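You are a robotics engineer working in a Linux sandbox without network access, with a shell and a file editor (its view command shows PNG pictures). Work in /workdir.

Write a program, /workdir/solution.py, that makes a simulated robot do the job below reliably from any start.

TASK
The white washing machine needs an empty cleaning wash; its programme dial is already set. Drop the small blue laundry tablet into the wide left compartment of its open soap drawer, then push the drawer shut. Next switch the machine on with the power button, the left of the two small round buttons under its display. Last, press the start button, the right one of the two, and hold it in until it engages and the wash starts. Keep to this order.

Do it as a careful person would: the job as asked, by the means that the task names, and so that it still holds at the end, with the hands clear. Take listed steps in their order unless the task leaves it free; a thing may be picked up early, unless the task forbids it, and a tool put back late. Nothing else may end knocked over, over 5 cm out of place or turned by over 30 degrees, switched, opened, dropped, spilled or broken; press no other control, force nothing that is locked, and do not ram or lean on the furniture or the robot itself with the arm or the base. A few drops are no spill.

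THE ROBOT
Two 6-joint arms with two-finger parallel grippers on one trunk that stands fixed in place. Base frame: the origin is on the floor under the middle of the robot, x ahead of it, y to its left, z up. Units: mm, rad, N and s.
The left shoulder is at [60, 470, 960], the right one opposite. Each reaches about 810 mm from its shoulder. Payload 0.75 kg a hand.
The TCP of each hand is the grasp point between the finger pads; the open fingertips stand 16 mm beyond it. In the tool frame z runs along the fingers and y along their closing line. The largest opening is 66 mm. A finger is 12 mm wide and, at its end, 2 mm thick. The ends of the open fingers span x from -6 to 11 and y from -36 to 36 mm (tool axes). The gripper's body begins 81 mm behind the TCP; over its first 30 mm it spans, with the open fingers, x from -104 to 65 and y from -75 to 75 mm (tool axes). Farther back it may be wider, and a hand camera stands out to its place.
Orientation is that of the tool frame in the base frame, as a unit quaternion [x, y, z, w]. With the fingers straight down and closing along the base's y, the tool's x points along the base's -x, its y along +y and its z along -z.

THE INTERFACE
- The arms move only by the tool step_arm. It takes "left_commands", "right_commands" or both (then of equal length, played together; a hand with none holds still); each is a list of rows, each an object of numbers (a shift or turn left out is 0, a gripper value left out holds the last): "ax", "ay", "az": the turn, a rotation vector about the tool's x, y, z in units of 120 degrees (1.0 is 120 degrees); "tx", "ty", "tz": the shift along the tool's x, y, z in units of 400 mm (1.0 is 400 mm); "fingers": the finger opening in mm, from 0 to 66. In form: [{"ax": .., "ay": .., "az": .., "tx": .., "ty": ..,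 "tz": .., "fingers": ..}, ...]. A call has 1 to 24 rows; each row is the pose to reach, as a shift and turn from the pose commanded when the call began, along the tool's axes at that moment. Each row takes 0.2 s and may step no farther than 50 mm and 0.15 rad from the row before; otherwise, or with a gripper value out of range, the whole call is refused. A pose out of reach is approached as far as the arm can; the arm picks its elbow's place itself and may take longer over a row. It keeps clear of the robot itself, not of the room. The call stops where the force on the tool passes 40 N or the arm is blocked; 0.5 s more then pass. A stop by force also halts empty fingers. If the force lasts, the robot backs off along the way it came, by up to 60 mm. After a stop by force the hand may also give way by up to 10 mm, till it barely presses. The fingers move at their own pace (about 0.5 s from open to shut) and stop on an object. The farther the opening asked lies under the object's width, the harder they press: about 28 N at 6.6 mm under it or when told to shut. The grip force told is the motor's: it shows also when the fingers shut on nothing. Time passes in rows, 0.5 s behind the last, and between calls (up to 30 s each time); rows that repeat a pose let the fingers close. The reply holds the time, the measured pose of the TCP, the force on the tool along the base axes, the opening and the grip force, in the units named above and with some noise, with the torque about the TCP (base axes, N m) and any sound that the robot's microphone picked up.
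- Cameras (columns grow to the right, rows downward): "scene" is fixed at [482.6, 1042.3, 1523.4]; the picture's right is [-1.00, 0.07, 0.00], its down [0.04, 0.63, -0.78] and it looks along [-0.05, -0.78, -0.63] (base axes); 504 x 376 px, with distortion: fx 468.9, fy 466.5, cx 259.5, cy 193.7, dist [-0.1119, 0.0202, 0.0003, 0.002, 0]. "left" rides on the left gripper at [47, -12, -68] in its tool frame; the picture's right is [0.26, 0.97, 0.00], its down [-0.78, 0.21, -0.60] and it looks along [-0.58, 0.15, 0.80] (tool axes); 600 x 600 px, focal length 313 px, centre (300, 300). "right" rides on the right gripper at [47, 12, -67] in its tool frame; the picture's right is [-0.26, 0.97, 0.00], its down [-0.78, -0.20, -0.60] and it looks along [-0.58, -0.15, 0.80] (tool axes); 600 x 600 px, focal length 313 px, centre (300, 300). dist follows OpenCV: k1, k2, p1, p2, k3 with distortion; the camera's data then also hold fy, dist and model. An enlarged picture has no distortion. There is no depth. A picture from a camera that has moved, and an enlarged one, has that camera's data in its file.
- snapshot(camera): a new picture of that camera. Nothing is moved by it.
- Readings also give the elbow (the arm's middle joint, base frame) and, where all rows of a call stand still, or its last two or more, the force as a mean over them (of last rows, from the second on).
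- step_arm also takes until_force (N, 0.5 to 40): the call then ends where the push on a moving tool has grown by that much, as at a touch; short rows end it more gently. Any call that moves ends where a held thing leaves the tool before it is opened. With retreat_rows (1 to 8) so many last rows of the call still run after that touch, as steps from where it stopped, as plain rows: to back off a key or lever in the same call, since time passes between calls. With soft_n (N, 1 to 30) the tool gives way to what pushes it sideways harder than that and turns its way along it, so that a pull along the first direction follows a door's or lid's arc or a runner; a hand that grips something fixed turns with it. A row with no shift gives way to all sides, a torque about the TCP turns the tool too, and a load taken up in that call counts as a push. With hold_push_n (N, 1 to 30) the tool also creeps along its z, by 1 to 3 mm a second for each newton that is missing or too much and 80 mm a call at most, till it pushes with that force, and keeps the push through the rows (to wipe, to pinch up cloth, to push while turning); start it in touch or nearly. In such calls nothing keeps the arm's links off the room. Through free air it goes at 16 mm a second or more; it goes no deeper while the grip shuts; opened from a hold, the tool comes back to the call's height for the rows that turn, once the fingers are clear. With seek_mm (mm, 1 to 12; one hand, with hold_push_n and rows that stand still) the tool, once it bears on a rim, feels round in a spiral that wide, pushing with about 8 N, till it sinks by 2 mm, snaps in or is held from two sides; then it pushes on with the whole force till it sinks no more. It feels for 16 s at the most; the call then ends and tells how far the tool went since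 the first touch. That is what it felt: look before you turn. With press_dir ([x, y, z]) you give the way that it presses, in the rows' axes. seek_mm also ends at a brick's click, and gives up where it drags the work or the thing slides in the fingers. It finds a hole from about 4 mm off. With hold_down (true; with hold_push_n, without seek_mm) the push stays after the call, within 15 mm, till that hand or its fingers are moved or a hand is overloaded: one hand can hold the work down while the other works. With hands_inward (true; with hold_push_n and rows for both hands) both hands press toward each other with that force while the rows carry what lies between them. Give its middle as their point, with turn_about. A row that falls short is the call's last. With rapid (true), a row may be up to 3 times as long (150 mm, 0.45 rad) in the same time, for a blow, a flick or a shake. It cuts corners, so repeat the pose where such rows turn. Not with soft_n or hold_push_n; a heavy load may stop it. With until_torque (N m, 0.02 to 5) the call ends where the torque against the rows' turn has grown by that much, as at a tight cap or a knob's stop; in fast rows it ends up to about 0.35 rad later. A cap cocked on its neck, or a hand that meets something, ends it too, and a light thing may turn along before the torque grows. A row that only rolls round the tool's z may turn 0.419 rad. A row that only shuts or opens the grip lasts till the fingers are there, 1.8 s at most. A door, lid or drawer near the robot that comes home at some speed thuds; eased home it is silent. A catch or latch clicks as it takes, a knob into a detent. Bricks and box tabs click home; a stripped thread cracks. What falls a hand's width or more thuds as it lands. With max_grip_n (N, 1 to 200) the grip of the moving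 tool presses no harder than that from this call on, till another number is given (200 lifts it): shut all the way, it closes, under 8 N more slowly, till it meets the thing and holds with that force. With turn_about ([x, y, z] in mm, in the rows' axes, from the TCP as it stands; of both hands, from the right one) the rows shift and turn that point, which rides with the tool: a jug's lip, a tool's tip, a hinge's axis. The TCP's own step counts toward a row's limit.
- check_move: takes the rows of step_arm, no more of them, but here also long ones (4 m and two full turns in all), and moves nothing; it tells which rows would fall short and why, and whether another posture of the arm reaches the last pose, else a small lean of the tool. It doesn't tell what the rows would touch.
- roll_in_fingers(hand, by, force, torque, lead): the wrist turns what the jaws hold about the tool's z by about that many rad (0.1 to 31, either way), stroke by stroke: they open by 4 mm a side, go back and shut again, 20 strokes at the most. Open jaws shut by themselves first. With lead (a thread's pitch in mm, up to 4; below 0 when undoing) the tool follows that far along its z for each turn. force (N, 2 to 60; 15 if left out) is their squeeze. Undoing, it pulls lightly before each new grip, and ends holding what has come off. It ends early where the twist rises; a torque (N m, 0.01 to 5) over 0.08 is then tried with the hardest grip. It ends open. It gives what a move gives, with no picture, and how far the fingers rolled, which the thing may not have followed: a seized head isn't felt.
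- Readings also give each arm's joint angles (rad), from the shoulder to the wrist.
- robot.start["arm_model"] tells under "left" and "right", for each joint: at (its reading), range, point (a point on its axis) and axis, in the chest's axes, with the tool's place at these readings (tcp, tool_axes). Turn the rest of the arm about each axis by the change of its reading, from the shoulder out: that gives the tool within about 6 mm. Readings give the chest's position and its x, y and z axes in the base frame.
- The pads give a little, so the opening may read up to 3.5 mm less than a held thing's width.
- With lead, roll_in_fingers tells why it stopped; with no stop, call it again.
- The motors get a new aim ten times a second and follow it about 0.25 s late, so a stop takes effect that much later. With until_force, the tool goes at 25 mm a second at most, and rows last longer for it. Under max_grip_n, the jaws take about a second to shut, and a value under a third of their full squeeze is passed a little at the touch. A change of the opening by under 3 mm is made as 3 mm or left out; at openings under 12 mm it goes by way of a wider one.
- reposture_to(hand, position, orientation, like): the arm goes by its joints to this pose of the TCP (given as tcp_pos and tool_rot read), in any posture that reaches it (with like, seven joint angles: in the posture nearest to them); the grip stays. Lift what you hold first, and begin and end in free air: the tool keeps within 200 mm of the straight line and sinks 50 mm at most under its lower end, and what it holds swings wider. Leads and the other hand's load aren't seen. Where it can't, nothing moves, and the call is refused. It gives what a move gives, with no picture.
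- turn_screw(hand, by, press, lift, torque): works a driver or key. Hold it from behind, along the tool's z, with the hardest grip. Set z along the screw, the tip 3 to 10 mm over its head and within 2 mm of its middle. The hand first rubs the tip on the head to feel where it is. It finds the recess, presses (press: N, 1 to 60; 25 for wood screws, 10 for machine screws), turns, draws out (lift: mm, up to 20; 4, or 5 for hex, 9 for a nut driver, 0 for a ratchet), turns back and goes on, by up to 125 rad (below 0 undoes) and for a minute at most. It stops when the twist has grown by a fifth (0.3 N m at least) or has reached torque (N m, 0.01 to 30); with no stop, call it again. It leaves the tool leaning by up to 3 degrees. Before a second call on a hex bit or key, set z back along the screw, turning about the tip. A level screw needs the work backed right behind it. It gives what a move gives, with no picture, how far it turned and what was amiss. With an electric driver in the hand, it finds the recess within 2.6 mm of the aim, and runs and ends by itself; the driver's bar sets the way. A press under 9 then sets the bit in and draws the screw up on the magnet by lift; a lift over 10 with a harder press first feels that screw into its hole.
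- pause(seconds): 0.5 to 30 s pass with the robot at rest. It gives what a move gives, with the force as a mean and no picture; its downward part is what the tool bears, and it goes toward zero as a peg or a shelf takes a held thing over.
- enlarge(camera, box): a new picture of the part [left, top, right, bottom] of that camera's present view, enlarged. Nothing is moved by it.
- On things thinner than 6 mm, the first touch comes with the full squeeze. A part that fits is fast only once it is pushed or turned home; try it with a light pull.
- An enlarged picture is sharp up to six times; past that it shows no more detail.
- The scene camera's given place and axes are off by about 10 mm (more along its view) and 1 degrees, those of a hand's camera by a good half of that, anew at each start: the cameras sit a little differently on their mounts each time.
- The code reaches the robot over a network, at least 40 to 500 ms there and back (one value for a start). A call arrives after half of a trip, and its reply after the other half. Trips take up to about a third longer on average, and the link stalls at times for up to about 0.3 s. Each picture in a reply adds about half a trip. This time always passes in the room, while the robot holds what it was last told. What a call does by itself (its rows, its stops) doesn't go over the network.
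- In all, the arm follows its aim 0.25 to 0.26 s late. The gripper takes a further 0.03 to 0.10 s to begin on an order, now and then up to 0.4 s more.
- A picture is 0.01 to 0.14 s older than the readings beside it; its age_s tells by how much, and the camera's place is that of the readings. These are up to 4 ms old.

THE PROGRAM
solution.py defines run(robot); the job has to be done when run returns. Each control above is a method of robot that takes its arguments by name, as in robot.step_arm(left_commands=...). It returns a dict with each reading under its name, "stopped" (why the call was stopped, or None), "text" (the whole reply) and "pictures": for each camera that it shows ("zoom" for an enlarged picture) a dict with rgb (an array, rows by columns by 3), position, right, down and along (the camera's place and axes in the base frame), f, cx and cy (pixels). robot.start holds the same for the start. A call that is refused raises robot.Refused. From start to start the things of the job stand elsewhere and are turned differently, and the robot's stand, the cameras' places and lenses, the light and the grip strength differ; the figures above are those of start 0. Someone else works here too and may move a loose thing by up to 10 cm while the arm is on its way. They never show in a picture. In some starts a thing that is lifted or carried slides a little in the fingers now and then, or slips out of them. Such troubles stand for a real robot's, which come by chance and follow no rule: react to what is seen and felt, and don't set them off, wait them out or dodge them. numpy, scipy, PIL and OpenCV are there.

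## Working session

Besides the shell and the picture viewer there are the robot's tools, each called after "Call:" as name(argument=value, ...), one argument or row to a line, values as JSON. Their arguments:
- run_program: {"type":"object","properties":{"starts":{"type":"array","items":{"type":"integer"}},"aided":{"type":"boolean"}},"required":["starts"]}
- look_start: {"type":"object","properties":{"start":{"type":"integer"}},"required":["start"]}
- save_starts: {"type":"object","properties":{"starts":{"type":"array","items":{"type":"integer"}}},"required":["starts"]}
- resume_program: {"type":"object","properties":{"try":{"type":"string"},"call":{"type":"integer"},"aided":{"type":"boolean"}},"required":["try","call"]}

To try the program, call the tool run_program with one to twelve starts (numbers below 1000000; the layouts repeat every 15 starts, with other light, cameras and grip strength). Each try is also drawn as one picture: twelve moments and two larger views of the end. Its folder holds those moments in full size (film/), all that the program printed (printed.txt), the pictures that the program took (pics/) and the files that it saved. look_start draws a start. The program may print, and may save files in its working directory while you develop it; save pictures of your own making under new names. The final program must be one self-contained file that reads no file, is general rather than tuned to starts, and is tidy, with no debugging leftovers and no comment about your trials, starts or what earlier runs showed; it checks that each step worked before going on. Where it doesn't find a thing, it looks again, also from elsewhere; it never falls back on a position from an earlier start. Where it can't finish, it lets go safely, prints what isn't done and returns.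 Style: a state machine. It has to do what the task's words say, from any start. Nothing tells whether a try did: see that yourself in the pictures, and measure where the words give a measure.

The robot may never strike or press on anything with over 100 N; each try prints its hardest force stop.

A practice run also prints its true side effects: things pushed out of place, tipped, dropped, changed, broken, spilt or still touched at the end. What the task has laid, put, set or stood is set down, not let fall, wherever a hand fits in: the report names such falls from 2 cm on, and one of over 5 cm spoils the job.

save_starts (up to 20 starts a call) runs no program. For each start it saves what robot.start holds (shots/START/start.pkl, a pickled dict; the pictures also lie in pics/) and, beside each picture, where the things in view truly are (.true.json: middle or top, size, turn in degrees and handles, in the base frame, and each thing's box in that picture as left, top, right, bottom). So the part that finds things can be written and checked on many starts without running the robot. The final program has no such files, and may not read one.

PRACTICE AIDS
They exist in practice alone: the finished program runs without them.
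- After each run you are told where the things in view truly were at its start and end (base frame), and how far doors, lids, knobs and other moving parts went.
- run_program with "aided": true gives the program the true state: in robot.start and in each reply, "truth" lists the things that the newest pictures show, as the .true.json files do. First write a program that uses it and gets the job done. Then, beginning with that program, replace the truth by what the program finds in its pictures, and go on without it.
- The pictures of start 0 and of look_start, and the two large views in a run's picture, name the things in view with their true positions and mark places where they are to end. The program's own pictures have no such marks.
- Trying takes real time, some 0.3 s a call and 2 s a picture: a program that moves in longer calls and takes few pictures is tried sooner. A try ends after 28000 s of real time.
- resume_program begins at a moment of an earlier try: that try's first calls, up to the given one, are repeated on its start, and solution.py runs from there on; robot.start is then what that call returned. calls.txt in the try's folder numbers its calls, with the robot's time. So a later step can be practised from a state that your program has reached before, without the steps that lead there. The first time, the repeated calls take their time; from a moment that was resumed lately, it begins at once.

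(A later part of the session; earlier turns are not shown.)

Call:
run_program(
  starts=[3,4,5,6,7,8,9,11,12,13,14,25],
)

```text
start 3: the program ran to its end; ended at 143 s after 91 calls; force stops 1, the hardest at 40 N; side effects: none; picture: runs/010_start3/film.png
truly, at the start (base frame, mm): laundry tablet middle [623.0, 9.0, 865.0], turned 155.0 degrees; washer soap drawer inside top [510.0, 199.0, 741.0], turned -90.0 degrees; washer soap drawer middle [487.0, 155.0, 770.0], slid to 180.0 (shut 0.0, open 200.0); washer power button middle [584.0, -180.0, 760.0], slid to -0.0 (shut 0.0, open 2.0); washer start button middle [584.0, -285.0, 760.0], slid to -0.0 (shut 0.0, open 2.0); washer program dial middle [576.0, -25.0, 776.0], turned to 45.0 degrees (shut 0.0, open 315.0); dryer start button middle [564.0, 335.0, 760.0], slid to -0.0 (shut 0.0, open 2.0)
truly, at the end (base frame, mm): washer soap drawer middle [667.0, 155.0, 770.0], slid to -0.0 (shut 0.0, open 200.0); utility room door lever middle [495.0, -585.0, 950.0], turned to -0.0 degrees (shut 0.0, open 40.0); washer program dial middle [576.0, -25.0, 776.0], turned to 45.0 degrees (shut 0.0, open 315.0); dryer power button middle [564.0, 440.0, 760.0], slid to -0.0 (shut 0.0, open 2.0); dryer start button middle [564.0, 335.0, 760.0], slid to -0.0 (shut 0.0, open 2.0); painter rag middle [807.0, -131.0, 851.0], its own corners [[647.0, -26.0, 851.0], [698.0, -281.0, 852.0], [957.0, -233.0, 851.0], [906.0, 22.0, 852.0]], 100% lying open
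truly, parts that move: washer soap drawer slides from 0 (shut) to 200 (open) mm: 180 at the start, -0 to 180 on the way, -0 at the end; washer power button slides from 0 (shut) to 2 (open) mm: -0 at the start, -0 to 2 on the way, -0 at the end; washer start button slides from 0 (shut) to 2 (open) mm: -0 at the start, -0 to 2 on the way, -0 at the end; washer program dial turns from 0 (shut) to 315 (open) degrees: 45 at the start, 45 to 45 on the way, 45 at the end; dryer start button slides from 0 (shut) to 2 (open) mm: -0 at the start, -0 to -0 on the way, -0 at the end; utility room door lever turns from 0 (shut) to 40 (open) degrees: -0 at the start, -0 to -0 on the way, -0 at the end; dryer power button slides from 0 (shut) to 2 (open) mm: -0 at the start, -0 to -0 on the way, -0 at the end; washer door turns from 0 (shut) to 130 (open) degrees: 0 at the start, 0 to 0 on the way, 0 at the end
The tablet is in the drawer, the drawer is shut and the wash is running.

start 4: the program ran to its end; ended at 159 s after 99 calls; force stops 1, the hardest at 48 N; side effects: none; picture: runs/010_start4/film.png
truly, at the start (base frame, mm): laundry tablet middle [661.0, 68.0, 865.0], turned -25.0 degrees; washer soap drawer inside top [560.0, 249.0, 741.0], turned -90.0 degrees; washer soap drawer middle [537.0, 206.0, 770.0], slid to 180.0 (shut 0.0, open 200.0); washer power button middle [634.0, -130.0, 760.0], slid to -0.0 (shut 0.0, open 2.0); washer start button middle [634.0, -235.0, 760.0], slid to -0.0 (shut 0.0, open 2.0); washer program dial middle [626.0, 25.0, 776.0], turned to 45.0 degrees (shut 0.0, open 315.0)
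truly, at the end (base frame, mm): washer soap drawer middle [717.0, 206.0, 770.0], slid to 0.0 (shut 0.0, open 200.0); washer power button middle [634.0, -130.0, 760.0], slid to -0.0 (shut 0.0, open 2.0); washer start button middle [634.0, -235.0, 760.0], slid to -0.0 (shut 0.0, open 2.0); utility room door lever middle [545.0, -535.0, 950.0], turned to -0.0 degrees (shut 0.0, open 40.0); washer program dial middle [626.0, 25.0, 776.0], turned to 45.0 degrees (shut 0.0, open 315.0); painter rag middle [857.0, -81.0, 851.0], its own corners [[697.0, 24.0, 851.0], [748.0, -231.0, 852.0], [1007.0, -183.0, 851.0], [956.0, 72.0, 852.0]], 100% lying open; dryer start button middle [614.0, 385.0, 760.0], slid to -0.0 (shut 0.0, open 2.0)
truly, parts that move: washer soap drawer slides from 0 (shut) to 200 (open) mm: 180 at the start, -0 to 180 on the way, 0 at the end; washer power button slides from 0 (shut) to 2 (open) mm: -0 at the start, -0 to 2 on the way, -0 at the end; washer start button slides from 0 (shut) to 2 (open) mm: -0 at the start, -0 to 2 on the way, -0 at the end; washer program dial turns from 0 (shut) to 315 (open) degrees: 45 at the start, 45 to 45 on the way, 45 at the end; utility room door lever turns from 0 (shut) to 40 (open) degrees: -0 at the start, -0 to -0 on the way, -0 at the end; dryer start button slides from 0 (shut) to 2 (open) mm: -0 at the start, -0 to -0 on the way, -0 at the end; washer door turns from 0 (shut) to 130 (open) degrees: 0 at the start, 0 to 0 on the way, 0 at the end; dryer power button slides from 0 (shut) to 2 (open) mm: -0 at the start, -0 to -0 on the way, -0 at the end
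The tablet is in the drawer, the drawer is shut and the wash is running.

start 5: the program ran to its end; ended at 144 s after 92 calls; force stops 1, the hardest at 40 N; side effects: none; picture: runs/010_start5/film.png
truly, at the start (base frame, mm): laundry tablet middle [662.0, 123.0, 865.0], turned 143.0 degrees; washer soap drawer inside top [510.0, 249.0, 741.0], turned -90.0 degrees; washer soap drawer middle [487.0, 205.0, 770.0], slid to 180.0 (shut 0.0, open 200.0); washer power button middle [584.0, -130.0, 760.0], slid to -0.0 (shut 0.0, open 2.0); washer start button middle [584.0, -235.0, 760.0], slid to -0.0 (shut 0.0, open 2.0); washer program dial middle [576.0, 25.0, 776.0], turned to 45.0 degrees (shut 0.0, open 315.0)
truly, at the end (base frame, mm): washer soap drawer middle [667.0, 205.0, 770.0], slid to -0.0 (shut 0.0, open 200.0); washer power button middle [584.0, -130.0, 760.0], slid to -0.0 (shut 0.0, open 2.0); washer start button middle [584.0, -235.0, 760.0], slid to -0.0 (shut 0.0, open 2.0); utility room door lever middle [495.0, -535.0, 950.0], turned to -0.0 degrees (shut 0.0, open 40.0); washer program dial middle [576.0, 25.0, 776.0], turned to 45.0 degrees (shut 0.0, open 315.0); dryer start button middle [564.0, 385.0, 760.0], slid to -0.0 (shut 0.0, open 2.0); painter rag middle [807.0, -81.0, 851.0], its own corners [[647.0, 24.0, 851.0], [698.0, -231.0, 852.0], [957.0, -183.0, 851.0], [906.0, 72.0, 852.0]], 100% lying open
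truly, parts that move: washer soap drawer slides from 0 (shut) to 200 (open) mm: 180 at the start, -0 to 180 on the way, -0 at the end; washer power button slides from 0 (shut) to 2 (open) mm: -0 at the start, -0 to 2 on the way, -0 at the end; washer start button slides from 0 (shut) to 2 (open) mm: -0 at the start, -0 to 2 on the way, -0 at the end; washer program dial turns from 0 (shut) to 315 (open) degrees: 45 at the start, 45 to 45 on the way, 45 at the end; utility room door lever turns from 0 (shut) to 40 (open) degrees: -0 at the start, -0 to -0 on the way, -0 at the end; dryer start button slides from 0 (shut) to 2 (open) mm: -0 at the start, -0 to -0 on the way, -0 at the end; washer door turns from 0 (shut) to 130 (open) degrees: 0 at the start, 0 to 0 on the way, 0 at the end; dryer power button slides from 0 (shut) to 2 (open) mm: -0 at the start, -0 to -0 on the way, -0 at the end
The tablet is in the drawer, the drawer is shut and the wash is running.

start 6: the program ran to its end; ended at 166 s after 99 calls; force stops 1, the hardest at 40 N; side effects: none; picture: runs/010_start6/film.png
truly, at the start (base frame, mm): laundry tablet middle [633.0, 131.0, 865.0], turned -38.0 degrees; washer soap drawer inside top [510.0, 199.0, 741.0], turned -90.0 degrees; washer soap drawer middle [487.0, 156.0, 770.0], slid to 180.0 (shut 0.0, open 200.0); washer power button middle [584.0, -180.0, 760.0], slid to -0.0 (shut 0.0, open 2.0); washer start button middle [584.0, -285.0, 760.0], slid to -0.0 (shut 0.0, open 2.0); washer program dial middle [576.0, -25.0, 776.0], turned to 45.0 degrees (shut 0.0, open 315.0)
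truly, at the end (base frame, mm): washer soap drawer middle [667.0, 156.0, 770.0], slid to 0.0 (shut 0.0, open 200.0); utility room door lever middle [495.0, -585.0, 950.0], turned to -0.0 degrees (shut 0.0, open 40.0); washer program dial middle [576.0, -25.0, 776.0], turned to 45.0 degrees (shut 0.0, open 315.0); dryer start button middle [564.0, 335.0, 760.0], slid to -0.0 (shut 0.0, open 2.0); painter rag middle [807.0, -131.0, 851.0], its own corners [[647.0, -26.0, 851.0], [698.0, -281.0, 852.0], [957.0, -233.0, 851.0], [906.0, 22.0, 852.0]], 100% lying open
truly, parts that move: washer soap drawer slides from 0 (shut) to 200 (open) mm: 180 at the start, 0 to 180 on the way, 0 at the end; washer power button slides from 0 (shut) to 2 (open) mm: -0 at the start, -0 to 2 on the way, -0 at the end; washer start button slides from 0 (shut) to 2 (open) mm: -0 at the start, -0 to 2 on the way, -0 at the end; washer program dial turns from 0 (shut) to 315 (open) degrees: 45 at the start, 45 to 45 on the way, 45 at the end; utility room door lever turns from 0 (shut) to 40 (open) degrees: -0 at the start, -0 to -0 on the way, -0 at the end; dryer start button slides from 0 (shut) to 2 (open) mm: -0 at the start, -0 to -0 on the way, -0 at the end; washer door turns from 0 (shut) to 130 (open) degrees: 0 at the start, 0 to 0 on the way, 0 at the end; dryer power button slides from 0 (shut) to 2 (open) mm: -0 at the start, -0 to -0 on the way, -0 at the end
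The tablet is in the drawer, the drawer is shut and the wash is running.

start 7: the program ran to its end; ended at 150 s after 93 calls; force stops 0; side effects: none; picture: runs/010_start7/film.png
truly, at the start (base frame, mm): laundry tablet middle [626.0, 22.0, 865.0], turned -68.0 degrees; washer soap drawer inside top [510.0, 249.0, 741.0], turned -90.0 degrees; washer soap drawer middle [487.0, 206.0, 770.0], slid to 180.0 (shut 0.0, open 200.0); washer power button middle [584.0, -130.0, 760.0], slid to -0.0 (shut 0.0, open 2.0); washer start button middle [584.0, -235.0, 760.0], slid to -0.0 (shut 0.0, open 2.0); washer program dial middle [576.0, 25.0, 776.0], turned to 45.0 degrees (shut 0.0, open 315.0); dryer start button middle [564.0, 385.0, 760.0], slid to -0.0 (shut 0.0, open 2.0); utility room door lever middle [495.0, -535.0, 950.0], turned to -0.0 degrees (shut 0.0, open 40.0); rubber mixing bowl middle [734.0, 200.0, 893.0], turned -90.0 degrees
truly, at the end (base frame, mm): washer soap drawer middle [667.0, 206.0, 770.0], slid to 0.0 (shut 0.0, open 200.0); utility room door lever middle [495.0, -535.0, 950.0], turned to -0.0 degrees (shut 0.0, open 40.0); washer program dial middle [576.0, 25.0, 776.0], turned to 45.0 degrees (shut 0.0, open 315.0); painter rag middle [807.0, -81.0, 851.0], its own corners [[647.0, 24.0, 851.0], [698.0, -231.0, 852.0], [957.0, -183.0, 851.0], [906.0, 72.0, 852.0]], 100% lying open; dryer start button middle [564.0, 385.0, 760.0], slid to -0.0 (shut 0.0, open 2.0)
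truly, parts that move: washer soap drawer slides from 0 (shut) to 200 (open) mm: 180 at the start, 0 to 180 on the way, 0 at the end; washer power button slides from 0 (shut) to 2 (open) mm: -0 at the start, -0 to 2 on the way, -0 at the end; washer start button slides from 0 (shut) to 2 (open) mm: -0 at the start, -0 to 2 on the way, -0 at the end; washer program dial turns from 0 (shut) to 315 (open) degrees: 45 at the start, 45 to 45 on the way, 45 at the end; dryer start button slides from 0 (shut) to 2 (open) mm: -0 at the start, -0 to -0 on the way, -0 at the end; utility room door lever turns from 0 (shut) to 40 (open) degrees: -0 at the start, -0 to -0 on the way, -0 at the end; washer door turns from 0 (shut) to 130 (open) degrees: 0 at the start, 0 to 0 on the way, 0 at the end; dryer power button slides from 0 (shut) to 2 (open) mm: -0 at the start, -0 to -0 on the way, -0 at the end
The tablet is in the drawer, the drawer is shut and the wash is running.

start 8: the program ran to its end; ended at 146 s after 101 calls; force stops 1, the hardest at 40 N; side effects: none; picture: runs/010_start8/film.png
truly, at the start (base frame, mm): laundry tablet middle [614.0, 60.0, 865.0], turned 167.0 degrees; washer soap drawer inside top [510.0, 199.0, 741.0], turned -90.0 degrees; washer soap drawer middle [487.0, 155.0, 770.0], slid to 180.0 (shut 0.0, open 200.0); washer power button middle [584.0, -180.0, 760.0], slid to -0.0 (shut 0.0, open 2.0); washer start button middle [584.0, -285.0, 760.0], slid to -0.0 (shut 0.0, open 2.0); washer program dial middle [576.0, -25.0, 776.0], turned to 45.0 degrees (shut 0.0, open 315.0); dryer start button middle [564.0, 335.0, 760.0], slid to -0.0 (shut 0.0, open 2.0); rubber mixing bowl middle [729.0, 150.0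, 893.0], turned -90.0 degrees
truly, at the end (base frame, mm): washer soap drawer middle [667.0, 155.0, 770.0], slid to -0.0 (shut 0.0, open 200.0); utility room door lever middle [495.0, -585.0, 950.0], turned to -0.0 degrees (shut 0.0, open 40.0); washer program dial middle [576.0, -25.0, 776.0], turned to 45.0 degrees (shut 0.0, open 315.0); painter rag middle [807.0, -131.0, 851.0], its own corners [[647.0, -26.0, 851.0], [698.0, -281.0, 852.0], [957.0, -233.0, 851.0], [906.0, 22.0, 852.0]], 100% lying open; dryer start button middle [564.0, 335.0, 760.0], slid to -0.0 (shut 0.0, open 2.0)
truly, parts that move: washer soap drawer slides from 0 (shut) to 200 (open) mm: 180 at the start, -0 to 180 on the way, -0 at the end; washer power button slides from 0 (shut) to 2 (open) mm: -0 at the start, -0 to 2 on the way, -0 at the end; washer start button slides from 0 (shut) to 2 (open) mm: -0 at the start, -0 to 2 on the way, -0 at the end; washer program dial turns from 0 (shut) to 315 (open) degrees: 45 at the start, 45 to 45 on the way, 45 at the end; dryer start button slides from 0 (shut) to 2 (open) mm: -0 at the start, -0 to -0 on the way, -0 at the end; utility room door lever turns from 0 (shut) to 40 (open) degrees: -0 at the start, -0 to -0 on the way, -0 at the end; washer door turns from 0 (shut) to 130 (open) degrees: 0 at the start, 0 to 0 on the way, 0 at the end; dryer power button slides from 0 (shut) to 2 (open) mm: -0 at the start, -0 to -0 on the way, -0 at the end
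The tablet is in the drawer, the drawer is shut and the wash is running.

start 9: the program ran to its end; ended at 135 s after 89 calls; force stops 1, the hardest at 55 N; side effects: none; picture: runs/010_start9/film.png
truly, at the start (base frame, mm): laundry tablet middle [681.0, 162.0, 865.0], turned 35.0 degrees; washer soap drawer inside top [560.0, 299.0, 741.0], turned -90.0 degrees; washer soap drawer middle [537.0, 255.0, 770.0], slid to 180.0 (shut 0.0, open 200.0); washer power button middle [634.0, -80.0, 760.0], slid to -0.0 (shut 0.0, open 2.0); washer start button middle [634.0, -185.0, 760.0], slid to -0.0 (shut 0.0, open 2.0); washer program dial middle [626.0, 75.0, 776.0], turned to 45.0 degrees (shut 0.0, open 315.0); utility room door lever middle [545.0, -485.0, 950.0], turned to -0.0 degrees (shut 0.0, open 40.0)
truly, at the end (base frame, mm): washer soap drawer middle [717.0, 255.0, 770.0], slid to 0.0 (shut 0.0, open 200.0); washer power button middle [634.0, -80.0, 760.0], slid to -0.0 (shut 0.0, open 2.0); washer start button middle [634.0, -185.0, 760.0], slid to -0.0 (shut 0.0, open 2.0); utility room door lever middle [545.0, -485.0, 950.0], turned to -0.0 degrees (shut 0.0, open 40.0); washer program dial middle [626.0, 75.0, 776.0], turned to 45.0 degrees (shut 0.0, open 315.0); painter rag middle [857.0, -31.0, 851.0], its own corners [[698.0, 74.0, 851.0], [748.0, -181.0, 852.0], [1007.0, -133.0, 851.0], [956.0, 122.0, 852.0]], 100% lying open; dryer start button middle [614.0, 435.0, 760.0], slid to -0.0 (shut 0.0, open 2.0)
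truly, parts that move: washer soap drawer slides from 0 (shut) to 200 (open) mm: 180 at the start, -0 to 180 on the way, 0 at the end; washer power button slides from 0 (shut) to 2 (open) mm: -0 at the start, -0 to 2 on the way, -0 at the end; washer start button slides from 0 (shut) to 2 (open) mm: -0 at the start, -0 to 2 on the way, -0 at the end; washer program dial turns from 0 (shut) to 315 (open) degrees: 45 at the start, 45 to 45 on the way, 45 at the end; utility room door lever turns from 0 (shut) to 40 (open) degrees: -0 at the start, -0 to -0 on the way, -0 at the end; dryer start button slides from 0 (shut) to 2 (open) mm: -0 at the start, -0 to -0 on the way, -0 at the end; washer door turns from 0 (shut) to 130 (open) degrees: 0 at the start, 0 to 0 on the way, 0 at the end; dryer power button slides from 0 (shut) to 2 (open) mm: -0 at the start, -0 to -0 on the way, -0 at the end
The tablet is in the drawer, the drawer is shut and the wash is running.

start 11: the program ran to its end; ended at 130 s after 91 calls; force stops 1, the hardest at 40 N; side effects: none; picture: runs/010_start11/film.png
truly, at the start (base frame, mm): laundry tablet middle [608.0, 138.0, 865.0], turned -71.0 degrees; washer soap drawer inside top [510.0, 249.0, 741.0], turned -90.0 degrees; washer soap drawer middle [487.0, 206.0, 770.0], slid to 180.0 (shut 0.0, open 200.0); washer power button middle [584.0, -130.0, 760.0], slid to -0.0 (shut 0.0, open 2.0); washer start button middle [584.0, -235.0, 760.0], slid to -0.0 (shut 0.0, open 2.0); washer program dial middle [576.0, 25.0, 776.0], turned to 45.0 degrees (shut 0.0, open 315.0); rubber mixing bowl middle [720.0, 200.0, 893.0], turned -90.0 degrees
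truly, at the end (base frame, mm): washer soap drawer middle [667.0, 206.0, 770.0], slid to 0.0 (shut 0.0, open 200.0); utility room door lever middle [495.0, -535.0, 950.0], turned to -0.0 degrees (shut 0.0, open 40.0); washer program dial middle [576.0, 25.0, 776.0], turned to 45.0 degrees (shut 0.0, open 315.0); dryer start button middle [564.0, 385.0, 760.0], slid to -0.0 (shut 0.0, open 2.0); painter rag middle [807.0, -81.0, 851.0], its own corners [[647.0, 24.0, 851.0], [698.0, -231.0, 852.0], [957.0, -183.0, 851.0], [906.0, 72.0, 852.0]], 100% lying open
truly, parts that move: washer soap drawer slides from 0 (shut) to 200 (open) mm: 180 at the start, 0 to 180 on the way, 0 at the end; washer power button slides from 0 (shut) to 2 (open) mm: -0 at the start, -0 to 2 on the way, -0 at the end; washer start button slides from 0 (shut) to 2 (open) mm: -0 at the start, -0 to 2 on the way, -0 at the end; washer program dial turns from 0 (shut) to 315 (open) degrees: 45 at the start, 45 to 45 on the way, 45 at the end; utility room door lever turns from 0 (shut) to 40 (open) degrees: -0 at the start, -0 to -0 on the way, -0 at the end; dryer start button slides from 0 (shut) to 2 (open) mm: -0 at the start, -0 to -0 on the way, -0 at the end; washer door turns from 0 (shut) to 130 (open) degrees: 0 at the start, 0 to 0 on the way, 0 at the end; dryer power button slides from 0 (shut) to 2 (open) mm: -0 at the start, -0 to -0 on the way, -0 at the end
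The tablet is in the drawer, the drawer is shut and the wash is running.

start 12: the program ran to its end; ended at 32 s after 21 calls; force stops 3, the hardest at 40 N; side effects: none; picture: runs/010_start12/film.png
truly, at the start (base frame, mm): laundry tablet middle [688.0, 145.0, 865.0], turned -84.0 degrees; washer soap drawer inside top [560.0, 249.0, 741.0], turned -90.0 degrees; washer soap drawer middle [537.0, 205.0, 770.0], slid to 180.0 (shut 0.0, open 200.0); washer power button middle [634.0, -130.0, 760.0], slid to -0.0 (shut 0.0, open 2.0); washer start button middle [634.0, -235.0, 760.0], slid to -0.0 (shut 0.0, open 2.0)
truly, at the end (base frame, mm): laundry tablet middle [686.0, 142.0, 865.0], turned -84.0 degrees; washer soap drawer inside top [560.0, 249.0, 741.0], turned -90.0 degrees; washer soap drawer middle [537.0, 205.0, 770.0], slid to 180.0 (shut 0.0, open 200.0); washer start button middle [634.0, -235.0, 760.0], slid to -0.0 (shut 0.0, open 2.0); rubber mixing bowl middle [815.0, 262.0, 893.0], turned -90.0 degrees; washer program dial middle [626.0, 25.0, 776.0], turned to 45.0 degrees (shut 0.0, open 315.0); dryer start button middle [614.0, 385.0, 760.0], slid to -0.0 (shut 0.0, open 2.0); utility room door lever middle [545.0, -535.0, 950.0], turned to -0.0 degrees (shut 0.0, open 40.0); painter rag middle [857.0, -81.0, 851.0], its own corners [[697.0, 24.0, 851.0], [748.0, -231.0, 852.0], [1007.0, -183.0, 851.0], [956.0, 72.0, 852.0]], 100% lying open; shop towel middle [787.0, 498.0, 853.0], its own corners [[656.0, 615.0, 853.0], [668.0, 376.0, 854.0], [910.0, 386.0, 853.0], [898.0, 625.0, 856.0]], 100% lying open; setting powder tub middle [1035.0, 210.0, 900.0], turned -90.0 degrees
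truly, parts that move: washer soap drawer slides from 0 (shut) to 200 (open) mm: 180 at the start, 180 to 180 on the way, 180 at the end; washer power button slides from 0 (shut) to 2 (open) mm: -0 at the start, -0 to -0 on the way, -0 at the end; washer start button slides from 0 (shut) to 2 (open) mm: -0 at the start, -0 to -0 on the way, -0 at the end; utility room door lever turns from 0 (shut) to 40 (open) degrees: -0 at the start, -0 to -0 on the way, -0 at the end; dryer start button slides from 0 (shut) to 2 (open) mm: -0 at the start, -0 to -0 on the way, -0 at the end; washer program dial turns from 0 (shut) to 315 (open) degrees: 45 at the start, 45 to 45 on the way, 45 at the end
Stopped: the way to the drawer is blocked. Not done: the tablet is not in the wide compartment; the drawer is not shut; the machine is not switched on; the wash is not started.

start 13: the program ran to its end; ended at 128 s after 92 calls; force stops 1, the hardest at 40 N; side effects: none; picture: runs/010_start13/film.png
truly, at the start (base frame, mm): laundry tablet middle [631.0, 142.0, 865.0], turned 88.0 degrees; washer soap drawer middle [487.0, 205.0, 770.0], slid to 180.0 (shut 0.0, open 200.0); washer power button middle [584.0, -130.0, 760.0], slid to -0.0 (shut 0.0, open 2.0); washer start button middle [584.0, -235.0, 760.0], slid to -0.0 (shut 0.0, open 2.0); dryer program dial middle [556.0, 645.0, 776.0], turned to 0.0 degrees (shut 0.0, open 315.0)
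truly, at the end (base frame, mm): washer soap drawer middle [667.0, 205.0, 770.0], slid to 0.0 (shut 0.0, open 200.0); washer power button middle [584.0, -130.0, 760.0], slid to -0.0 (shut 0.0, open 2.0); washer start button middle [584.0, -235.0, 760.0], slid to -0.0 (shut 0.0, open 2.0); utility room door lever middle [495.0, -535.0, 950.0], turned to -0.0 degrees (shut 0.0, open 40.0); washer program dial middle [576.0, 25.0, 776.0], turned to 45.0 degrees (shut 0.0, open 315.0); painter rag middle [807.0, -81.0, 851.0], its own corners [[647.0, 24.0, 851.0], [698.0, -231.0, 852.0], [957.0, -183.0, 851.0], [906.0, 72.0, 852.0]], 100% lying open; dryer start button middle [564.0, 385.0, 760.0], slid to -0.0 (shut 0.0, open 2.0); dryer program dial middle [556.0, 645.0, 776.0], turned to 0.0 degrees (shut 0.0, open 315.0)
truly, parts that move: washer soap drawer slides from 0 (shut) to 200 (open) mm: 180 at the start, -0 to 180 on the way, 0 at the end; washer power button slides from 0 (shut) to 2 (open) mm: -0 at the start, -0 to 2 on the way, -0 at the end; washer start button slides from 0 (shut) to 2 (open) mm: -0 at the start, -0 to 2 on the way, -0 at the end; dryer program dial turns from 0 (shut) to 315 (open) degrees: 0 at the start, 0 to 0 on the way, 0 at the end; utility room door lever turns from 0 (shut) to 40 (open) degrees: -0 at the start, -0 to -0 on the way, -0 at the end; washer program dial turns from 0 (shut) to 315 (open) degrees: 45 at the start, 45 to 45 on the way, 45 at the end; dryer start button slides from 0 (shut) to 2 (open) mm: -0 at the start, -0 to -0 on the way, -0 at the end; washer door turns from 0 (shut) to 130 (open) degrees: 0 at the start, 0 to 0 on the way, 0 at the end
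The tablet is in the drawer, the drawer is shut and the wash is running.

start 14: the program ran to its end; ended at 148 s after 94 calls; force stops 1, the hardest at 40 N; side effects: none; picture: runs/010_start14/film.png
truly, at the start (base frame, mm): laundry tablet middle [652.0, 172.0, 865.0], turned -69.0 degrees; washer soap drawer middle [487.0, 205.0, 770.0], slid to 180.0 (shut 0.0, open 200.0); washer power button middle [584.0, -130.0, 760.0], slid to -0.0 (shut 0.0, open 2.0); washer start button middle [584.0, -235.0, 760.0], slid to -0.0 (shut 0.0, open 2.0); washer program dial middle [576.0, 25.0, 776.0], turned to 45.0 degrees (shut 0.0, open 315.0); dryer program dial middle [556.0, 645.0, 776.0], turned to 0.0 degrees (shut 0.0, open 315.0)
truly, at the end (base frame, mm): washer soap drawer middle [667.0, 205.0, 770.0], slid to -0.0 (shut 0.0, open 200.0); utility room door lever middle [495.0, -535.0, 950.0], turned to -0.0 degrees (shut 0.0, open 40.0); washer program dial middle [576.0, 25.0, 776.0], turned to 45.0 degrees (shut 0.0, open 315.0); painter rag middle [807.0, -81.0, 851.0], its own corners [[647.0, 24.0, 851.0], [698.0, -231.0, 852.0], [957.0, -183.0, 851.0], [906.0, 72.0, 852.0]], 100% lying open; dryer start button middle [564.0, 385.0, 760.0], slid to -0.0 (shut 0.0, open 2.0); dryer program dial middle [556.0, 645.0, 776.0], turned to 0.0 degrees (shut 0.0, open 315.0)
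truly, parts that move: washer soap drawer slides from 0 (shut) to 200 (open) mm: 180 at the start, -0 to 180 on the way, -0 at the end; washer power button slides from 0 (shut) to 2 (open) mm: -0 at the start, -0 to 2 on the way, -0 at the end; washer start button slides from 0 (shut) to 2 (open) mm: -0 at the start, -0 to 2 on the way, -0 at the end; washer program dial turns from 0 (shut) to 315 (open) degrees: 45 at the start, 45 to 45 on the way, 45 at the end; dryer program dial turns from 0 (shut) to 315 (open) degrees: 0 at the start, 0 to 0 on the way, 0 at the end; utility room door lever turns from 0 (shut) to 40 (open) degrees: -0 at the start, -0 to -0 on the way, -0 at the end; dryer start button slides from 0 (shut) to 2 (open) mm: -0 at the start, -0 to -0 on the way, -0 at the end; dryer power button slides from 0 (shut) to 2 (open) mm: -0 at the start, -0 to -0 on the way, -0 at the end
The tablet is in the drawer, the drawer is shut and the wash is running.

start 25: the program ran to its end; ended at 146 s after 99 calls; force stops 0; side effects: none; picture: runs/010_start25/film.png
truly, at the start (base frame, mm): laundry tablet middle [609.0, 83.0, 865.0], turned -148.0 degrees; washer soap drawer inside top [510.0, 199.0, 741.0], turned -90.0 degrees; washer soap drawer middle [487.0, 156.0, 770.0], slid to 180.0 (shut 0.0, open 200.0); washer power button middle [584.0, -180.0, 760.0], slid to -0.0 (shut 0.0, open 2.0); washer start button middle [584.0, -285.0, 760.0], slid to -0.0 (shut 0.0, open 2.0); dryer program dial middle [556.0, 595.0, 776.0], turned to 0.0 degrees (shut 0.0, open 315.0); washer program dial middle [576.0, -25.0, 776.0], turned to 45.0 degrees (shut 0.0, open 315.0); dryer water tank middle [638.0, 778.0,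 768.0], slid to 0.0 (shut 0.0, open 200.0); shop towel middle [737.0, 728.0, 853.0], its own corners [[614.0, 854.0, 853.0], [610.0, 615.0, 854.0], [851.0, 608.0, 853.0], [856.0, 847.0, 853.0]], 100% lying open
truly, at the end (base frame, mm): washer soap drawer middle [667.0, 156.0, 770.0], slid to -0.0 (shut 0.0, open 200.0); washer program dial middle [576.0, -25.0, 776.0], turned to 45.0 degrees (shut 0.0, open 315.0); dryer program dial middle [556.0, 595.0, 776.0], turned to 0.0 degrees (shut 0.0, open 315.0); dryer start button middle [564.0, 335.0, 760.0], slid to -0.0 (shut 0.0, open 2.0); painter rag middle [807.0, -131.0, 851.0], its own corners [[647.0, -26.0, 851.0], [698.0, -281.0, 852.0], [957.0, -233.0, 851.0], [906.0, 22.0, 852.0]], 100% lying open
truly, parts that move: washer soap drawer slides from 0 (shut) to 200 (open) mm: 180 at the start, -0 to 180 on the way, -0 at the end; washer power button slides from 0 (shut) to 2 (open) mm: -0 at the start, -0 to 2 on the way, -0 at the end; washer start button slides from 0 (shut) to 2 (open) mm: -0 at the start, -0 to 2 on the way, -0 at the end; dryer program dial turns from 0 (shut) to 315 (open) degrees: 0 at the start, 0 to 0 on the way, 0 at the end; washer program dial turns from 0 (shut) to 315 (open) degrees: 45 at the start, 45 to 45 on the way, 45 at the end; dryer water tank slides from 0 (shut) to 200 (open) mm: 0 at the start, 0 to 0 on the way, 0 at the end; utility room door lever turns from 0 (shut) to 40 (open) degrees: -0 at the start, -0 to -0 on the way, -0 at the end; washer door turns from 0 (shut) to 130 (open) degrees: 0 at the start, 0 to 0 on the way, 0 at the end
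The tablet is in the drawer, the drawer is shut and the wash is running.
```

```bash
cd /workdir; ls; ls runs | tail -30; wc -l src/*; python3 dev/sm.py 010 | head -150
```

```text
build.sh
camchk.py
camchk2.py
dev
lst.py
mont.py
pics
runs
shots
solution.py
src
start0
tmp
002_start7
003_start7
004_start2
004_start6
005_start1
008_start0
009_start1
009_start10
009_start2
009_start3
010_start11
010_start12
010_start13
010_start14
010_start25
010_start3
010_start4
010_start5
010_start6
010_start7
010_start8
010_start9
  419 src/a_vision.py
  120 src/b_arm.py
   75 src/c_exp1.py
  310 src/c_job.py
   52 src/z_wrap.py
  976 total
010_start3 37,27 LOOK_ None PICK 36,34 37,38 38,37 CARRY DROP NOFIT CHECK [-91.8 216. 756. ] SHUT_ STOP( the force on the tool passed its limit ) <click> s1.9 PRESS <click> PRESS <click> d0.067
010_start4 22,43 LOOK_ None PICK 25,43 25,43 27,43 CARRY DROP CHECK [-87.5 246. 756. ] SHUT_ STOP( the force on the tool passed its limit ) <click> s1.6 PRESS <click> PRESS <click> d0.186
010_start5 73,96 LOOK_ None PICK NOFIT 85,104 85,106 86,106 CARRY DROP CHECK [-85.9 246. 756. ] SHUT_ STOP( the force on the tool passed its limit ) <click> s1.3 PRESS <click> PRESS <click> d0.183
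010_start6 44,155 LOOK_ 45,156 PICK 45,156 45,155 43,155 CARRY DROP CHECK [-86.6 246. 756. ] SHUT_ STOP( the force on the tool passed its limit ) <click> s1.7 s0.4 PRESS <click> PRESS <click> d0.18
010_start7 38,-4 LOOK_ None PICK 38,-2 39,-4 39,-6 CARRY DROP CHECK [-86.2 245. 756. ] SHUT_ <click> s1.7 PRESS <click> PRESS <click> d0.179
010_start8 27,82 LOOK_ 24,89 PICK f0.68 26,85 27,86 27,86 CARRY DROP CHECK [-85.9 242. 756. ] SHUT_ STOP( the force on the tool passed its limit ) <click> s1.6 PRESS <click> PRESS <click> d0.173
010_start9 40,88 LOOK_ 42,88 PICK f0.66 46,87 47,88 47,88 CARRY DROP CHECK [-83.9 242. 756. ] SHUT_ STOP( the force on the tool passed its limit ) <click> s1.8 PRESS <click> PRESS <click> d0.19
010_start11 19,113 LOOK_ 21,114 PICK 21,113 17,113 17,114 CARRY DROP NOFIT CHECK [-87.6 242. 756. ] SHUT_ STOP( the force on the tool passed its limit ) <click> s2.0 PRESS <click> PRESS <click> d0.069
010_start12 48,121 LOOK_ 50,121 PICK 51,120 50,120 49,120 CARRY STOP( the force on the tool passed its limit ) STOP( the force on the tool passed its limit ) LET_G STOP( the force on the tool passed its limit )
010_start13 42,116 LOOK_ 42,118 PICK 43,117 42,115 41,115 CARRY DROP CHECK [-79.1 247. 756. ] SHUT_ STOP( the force on the tool passed its limit ) <click> s1.4 PRESS <click> PRESS <click> d0.073
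010_start14 64,143 LOOK_ 65,148 PICK 87,142 80,141 75,141 CARRY DROP f0.64 f0.65 CHECK [-87.5 243. 756. ] SHUT_ STOP( the force on the tool passed its limit ) <click> s1.4 s-0.4 PRESS <click> PRESS <click> d0.179
010_start25 44,114 LOOK_ 16,109 PICK 22,108 23,110 25,112 CARRY DROP CHECK [-85.7 247. 756. ] SHUT_ <click> s1.6 PRESS <click> PRESS <click> d0.089
```

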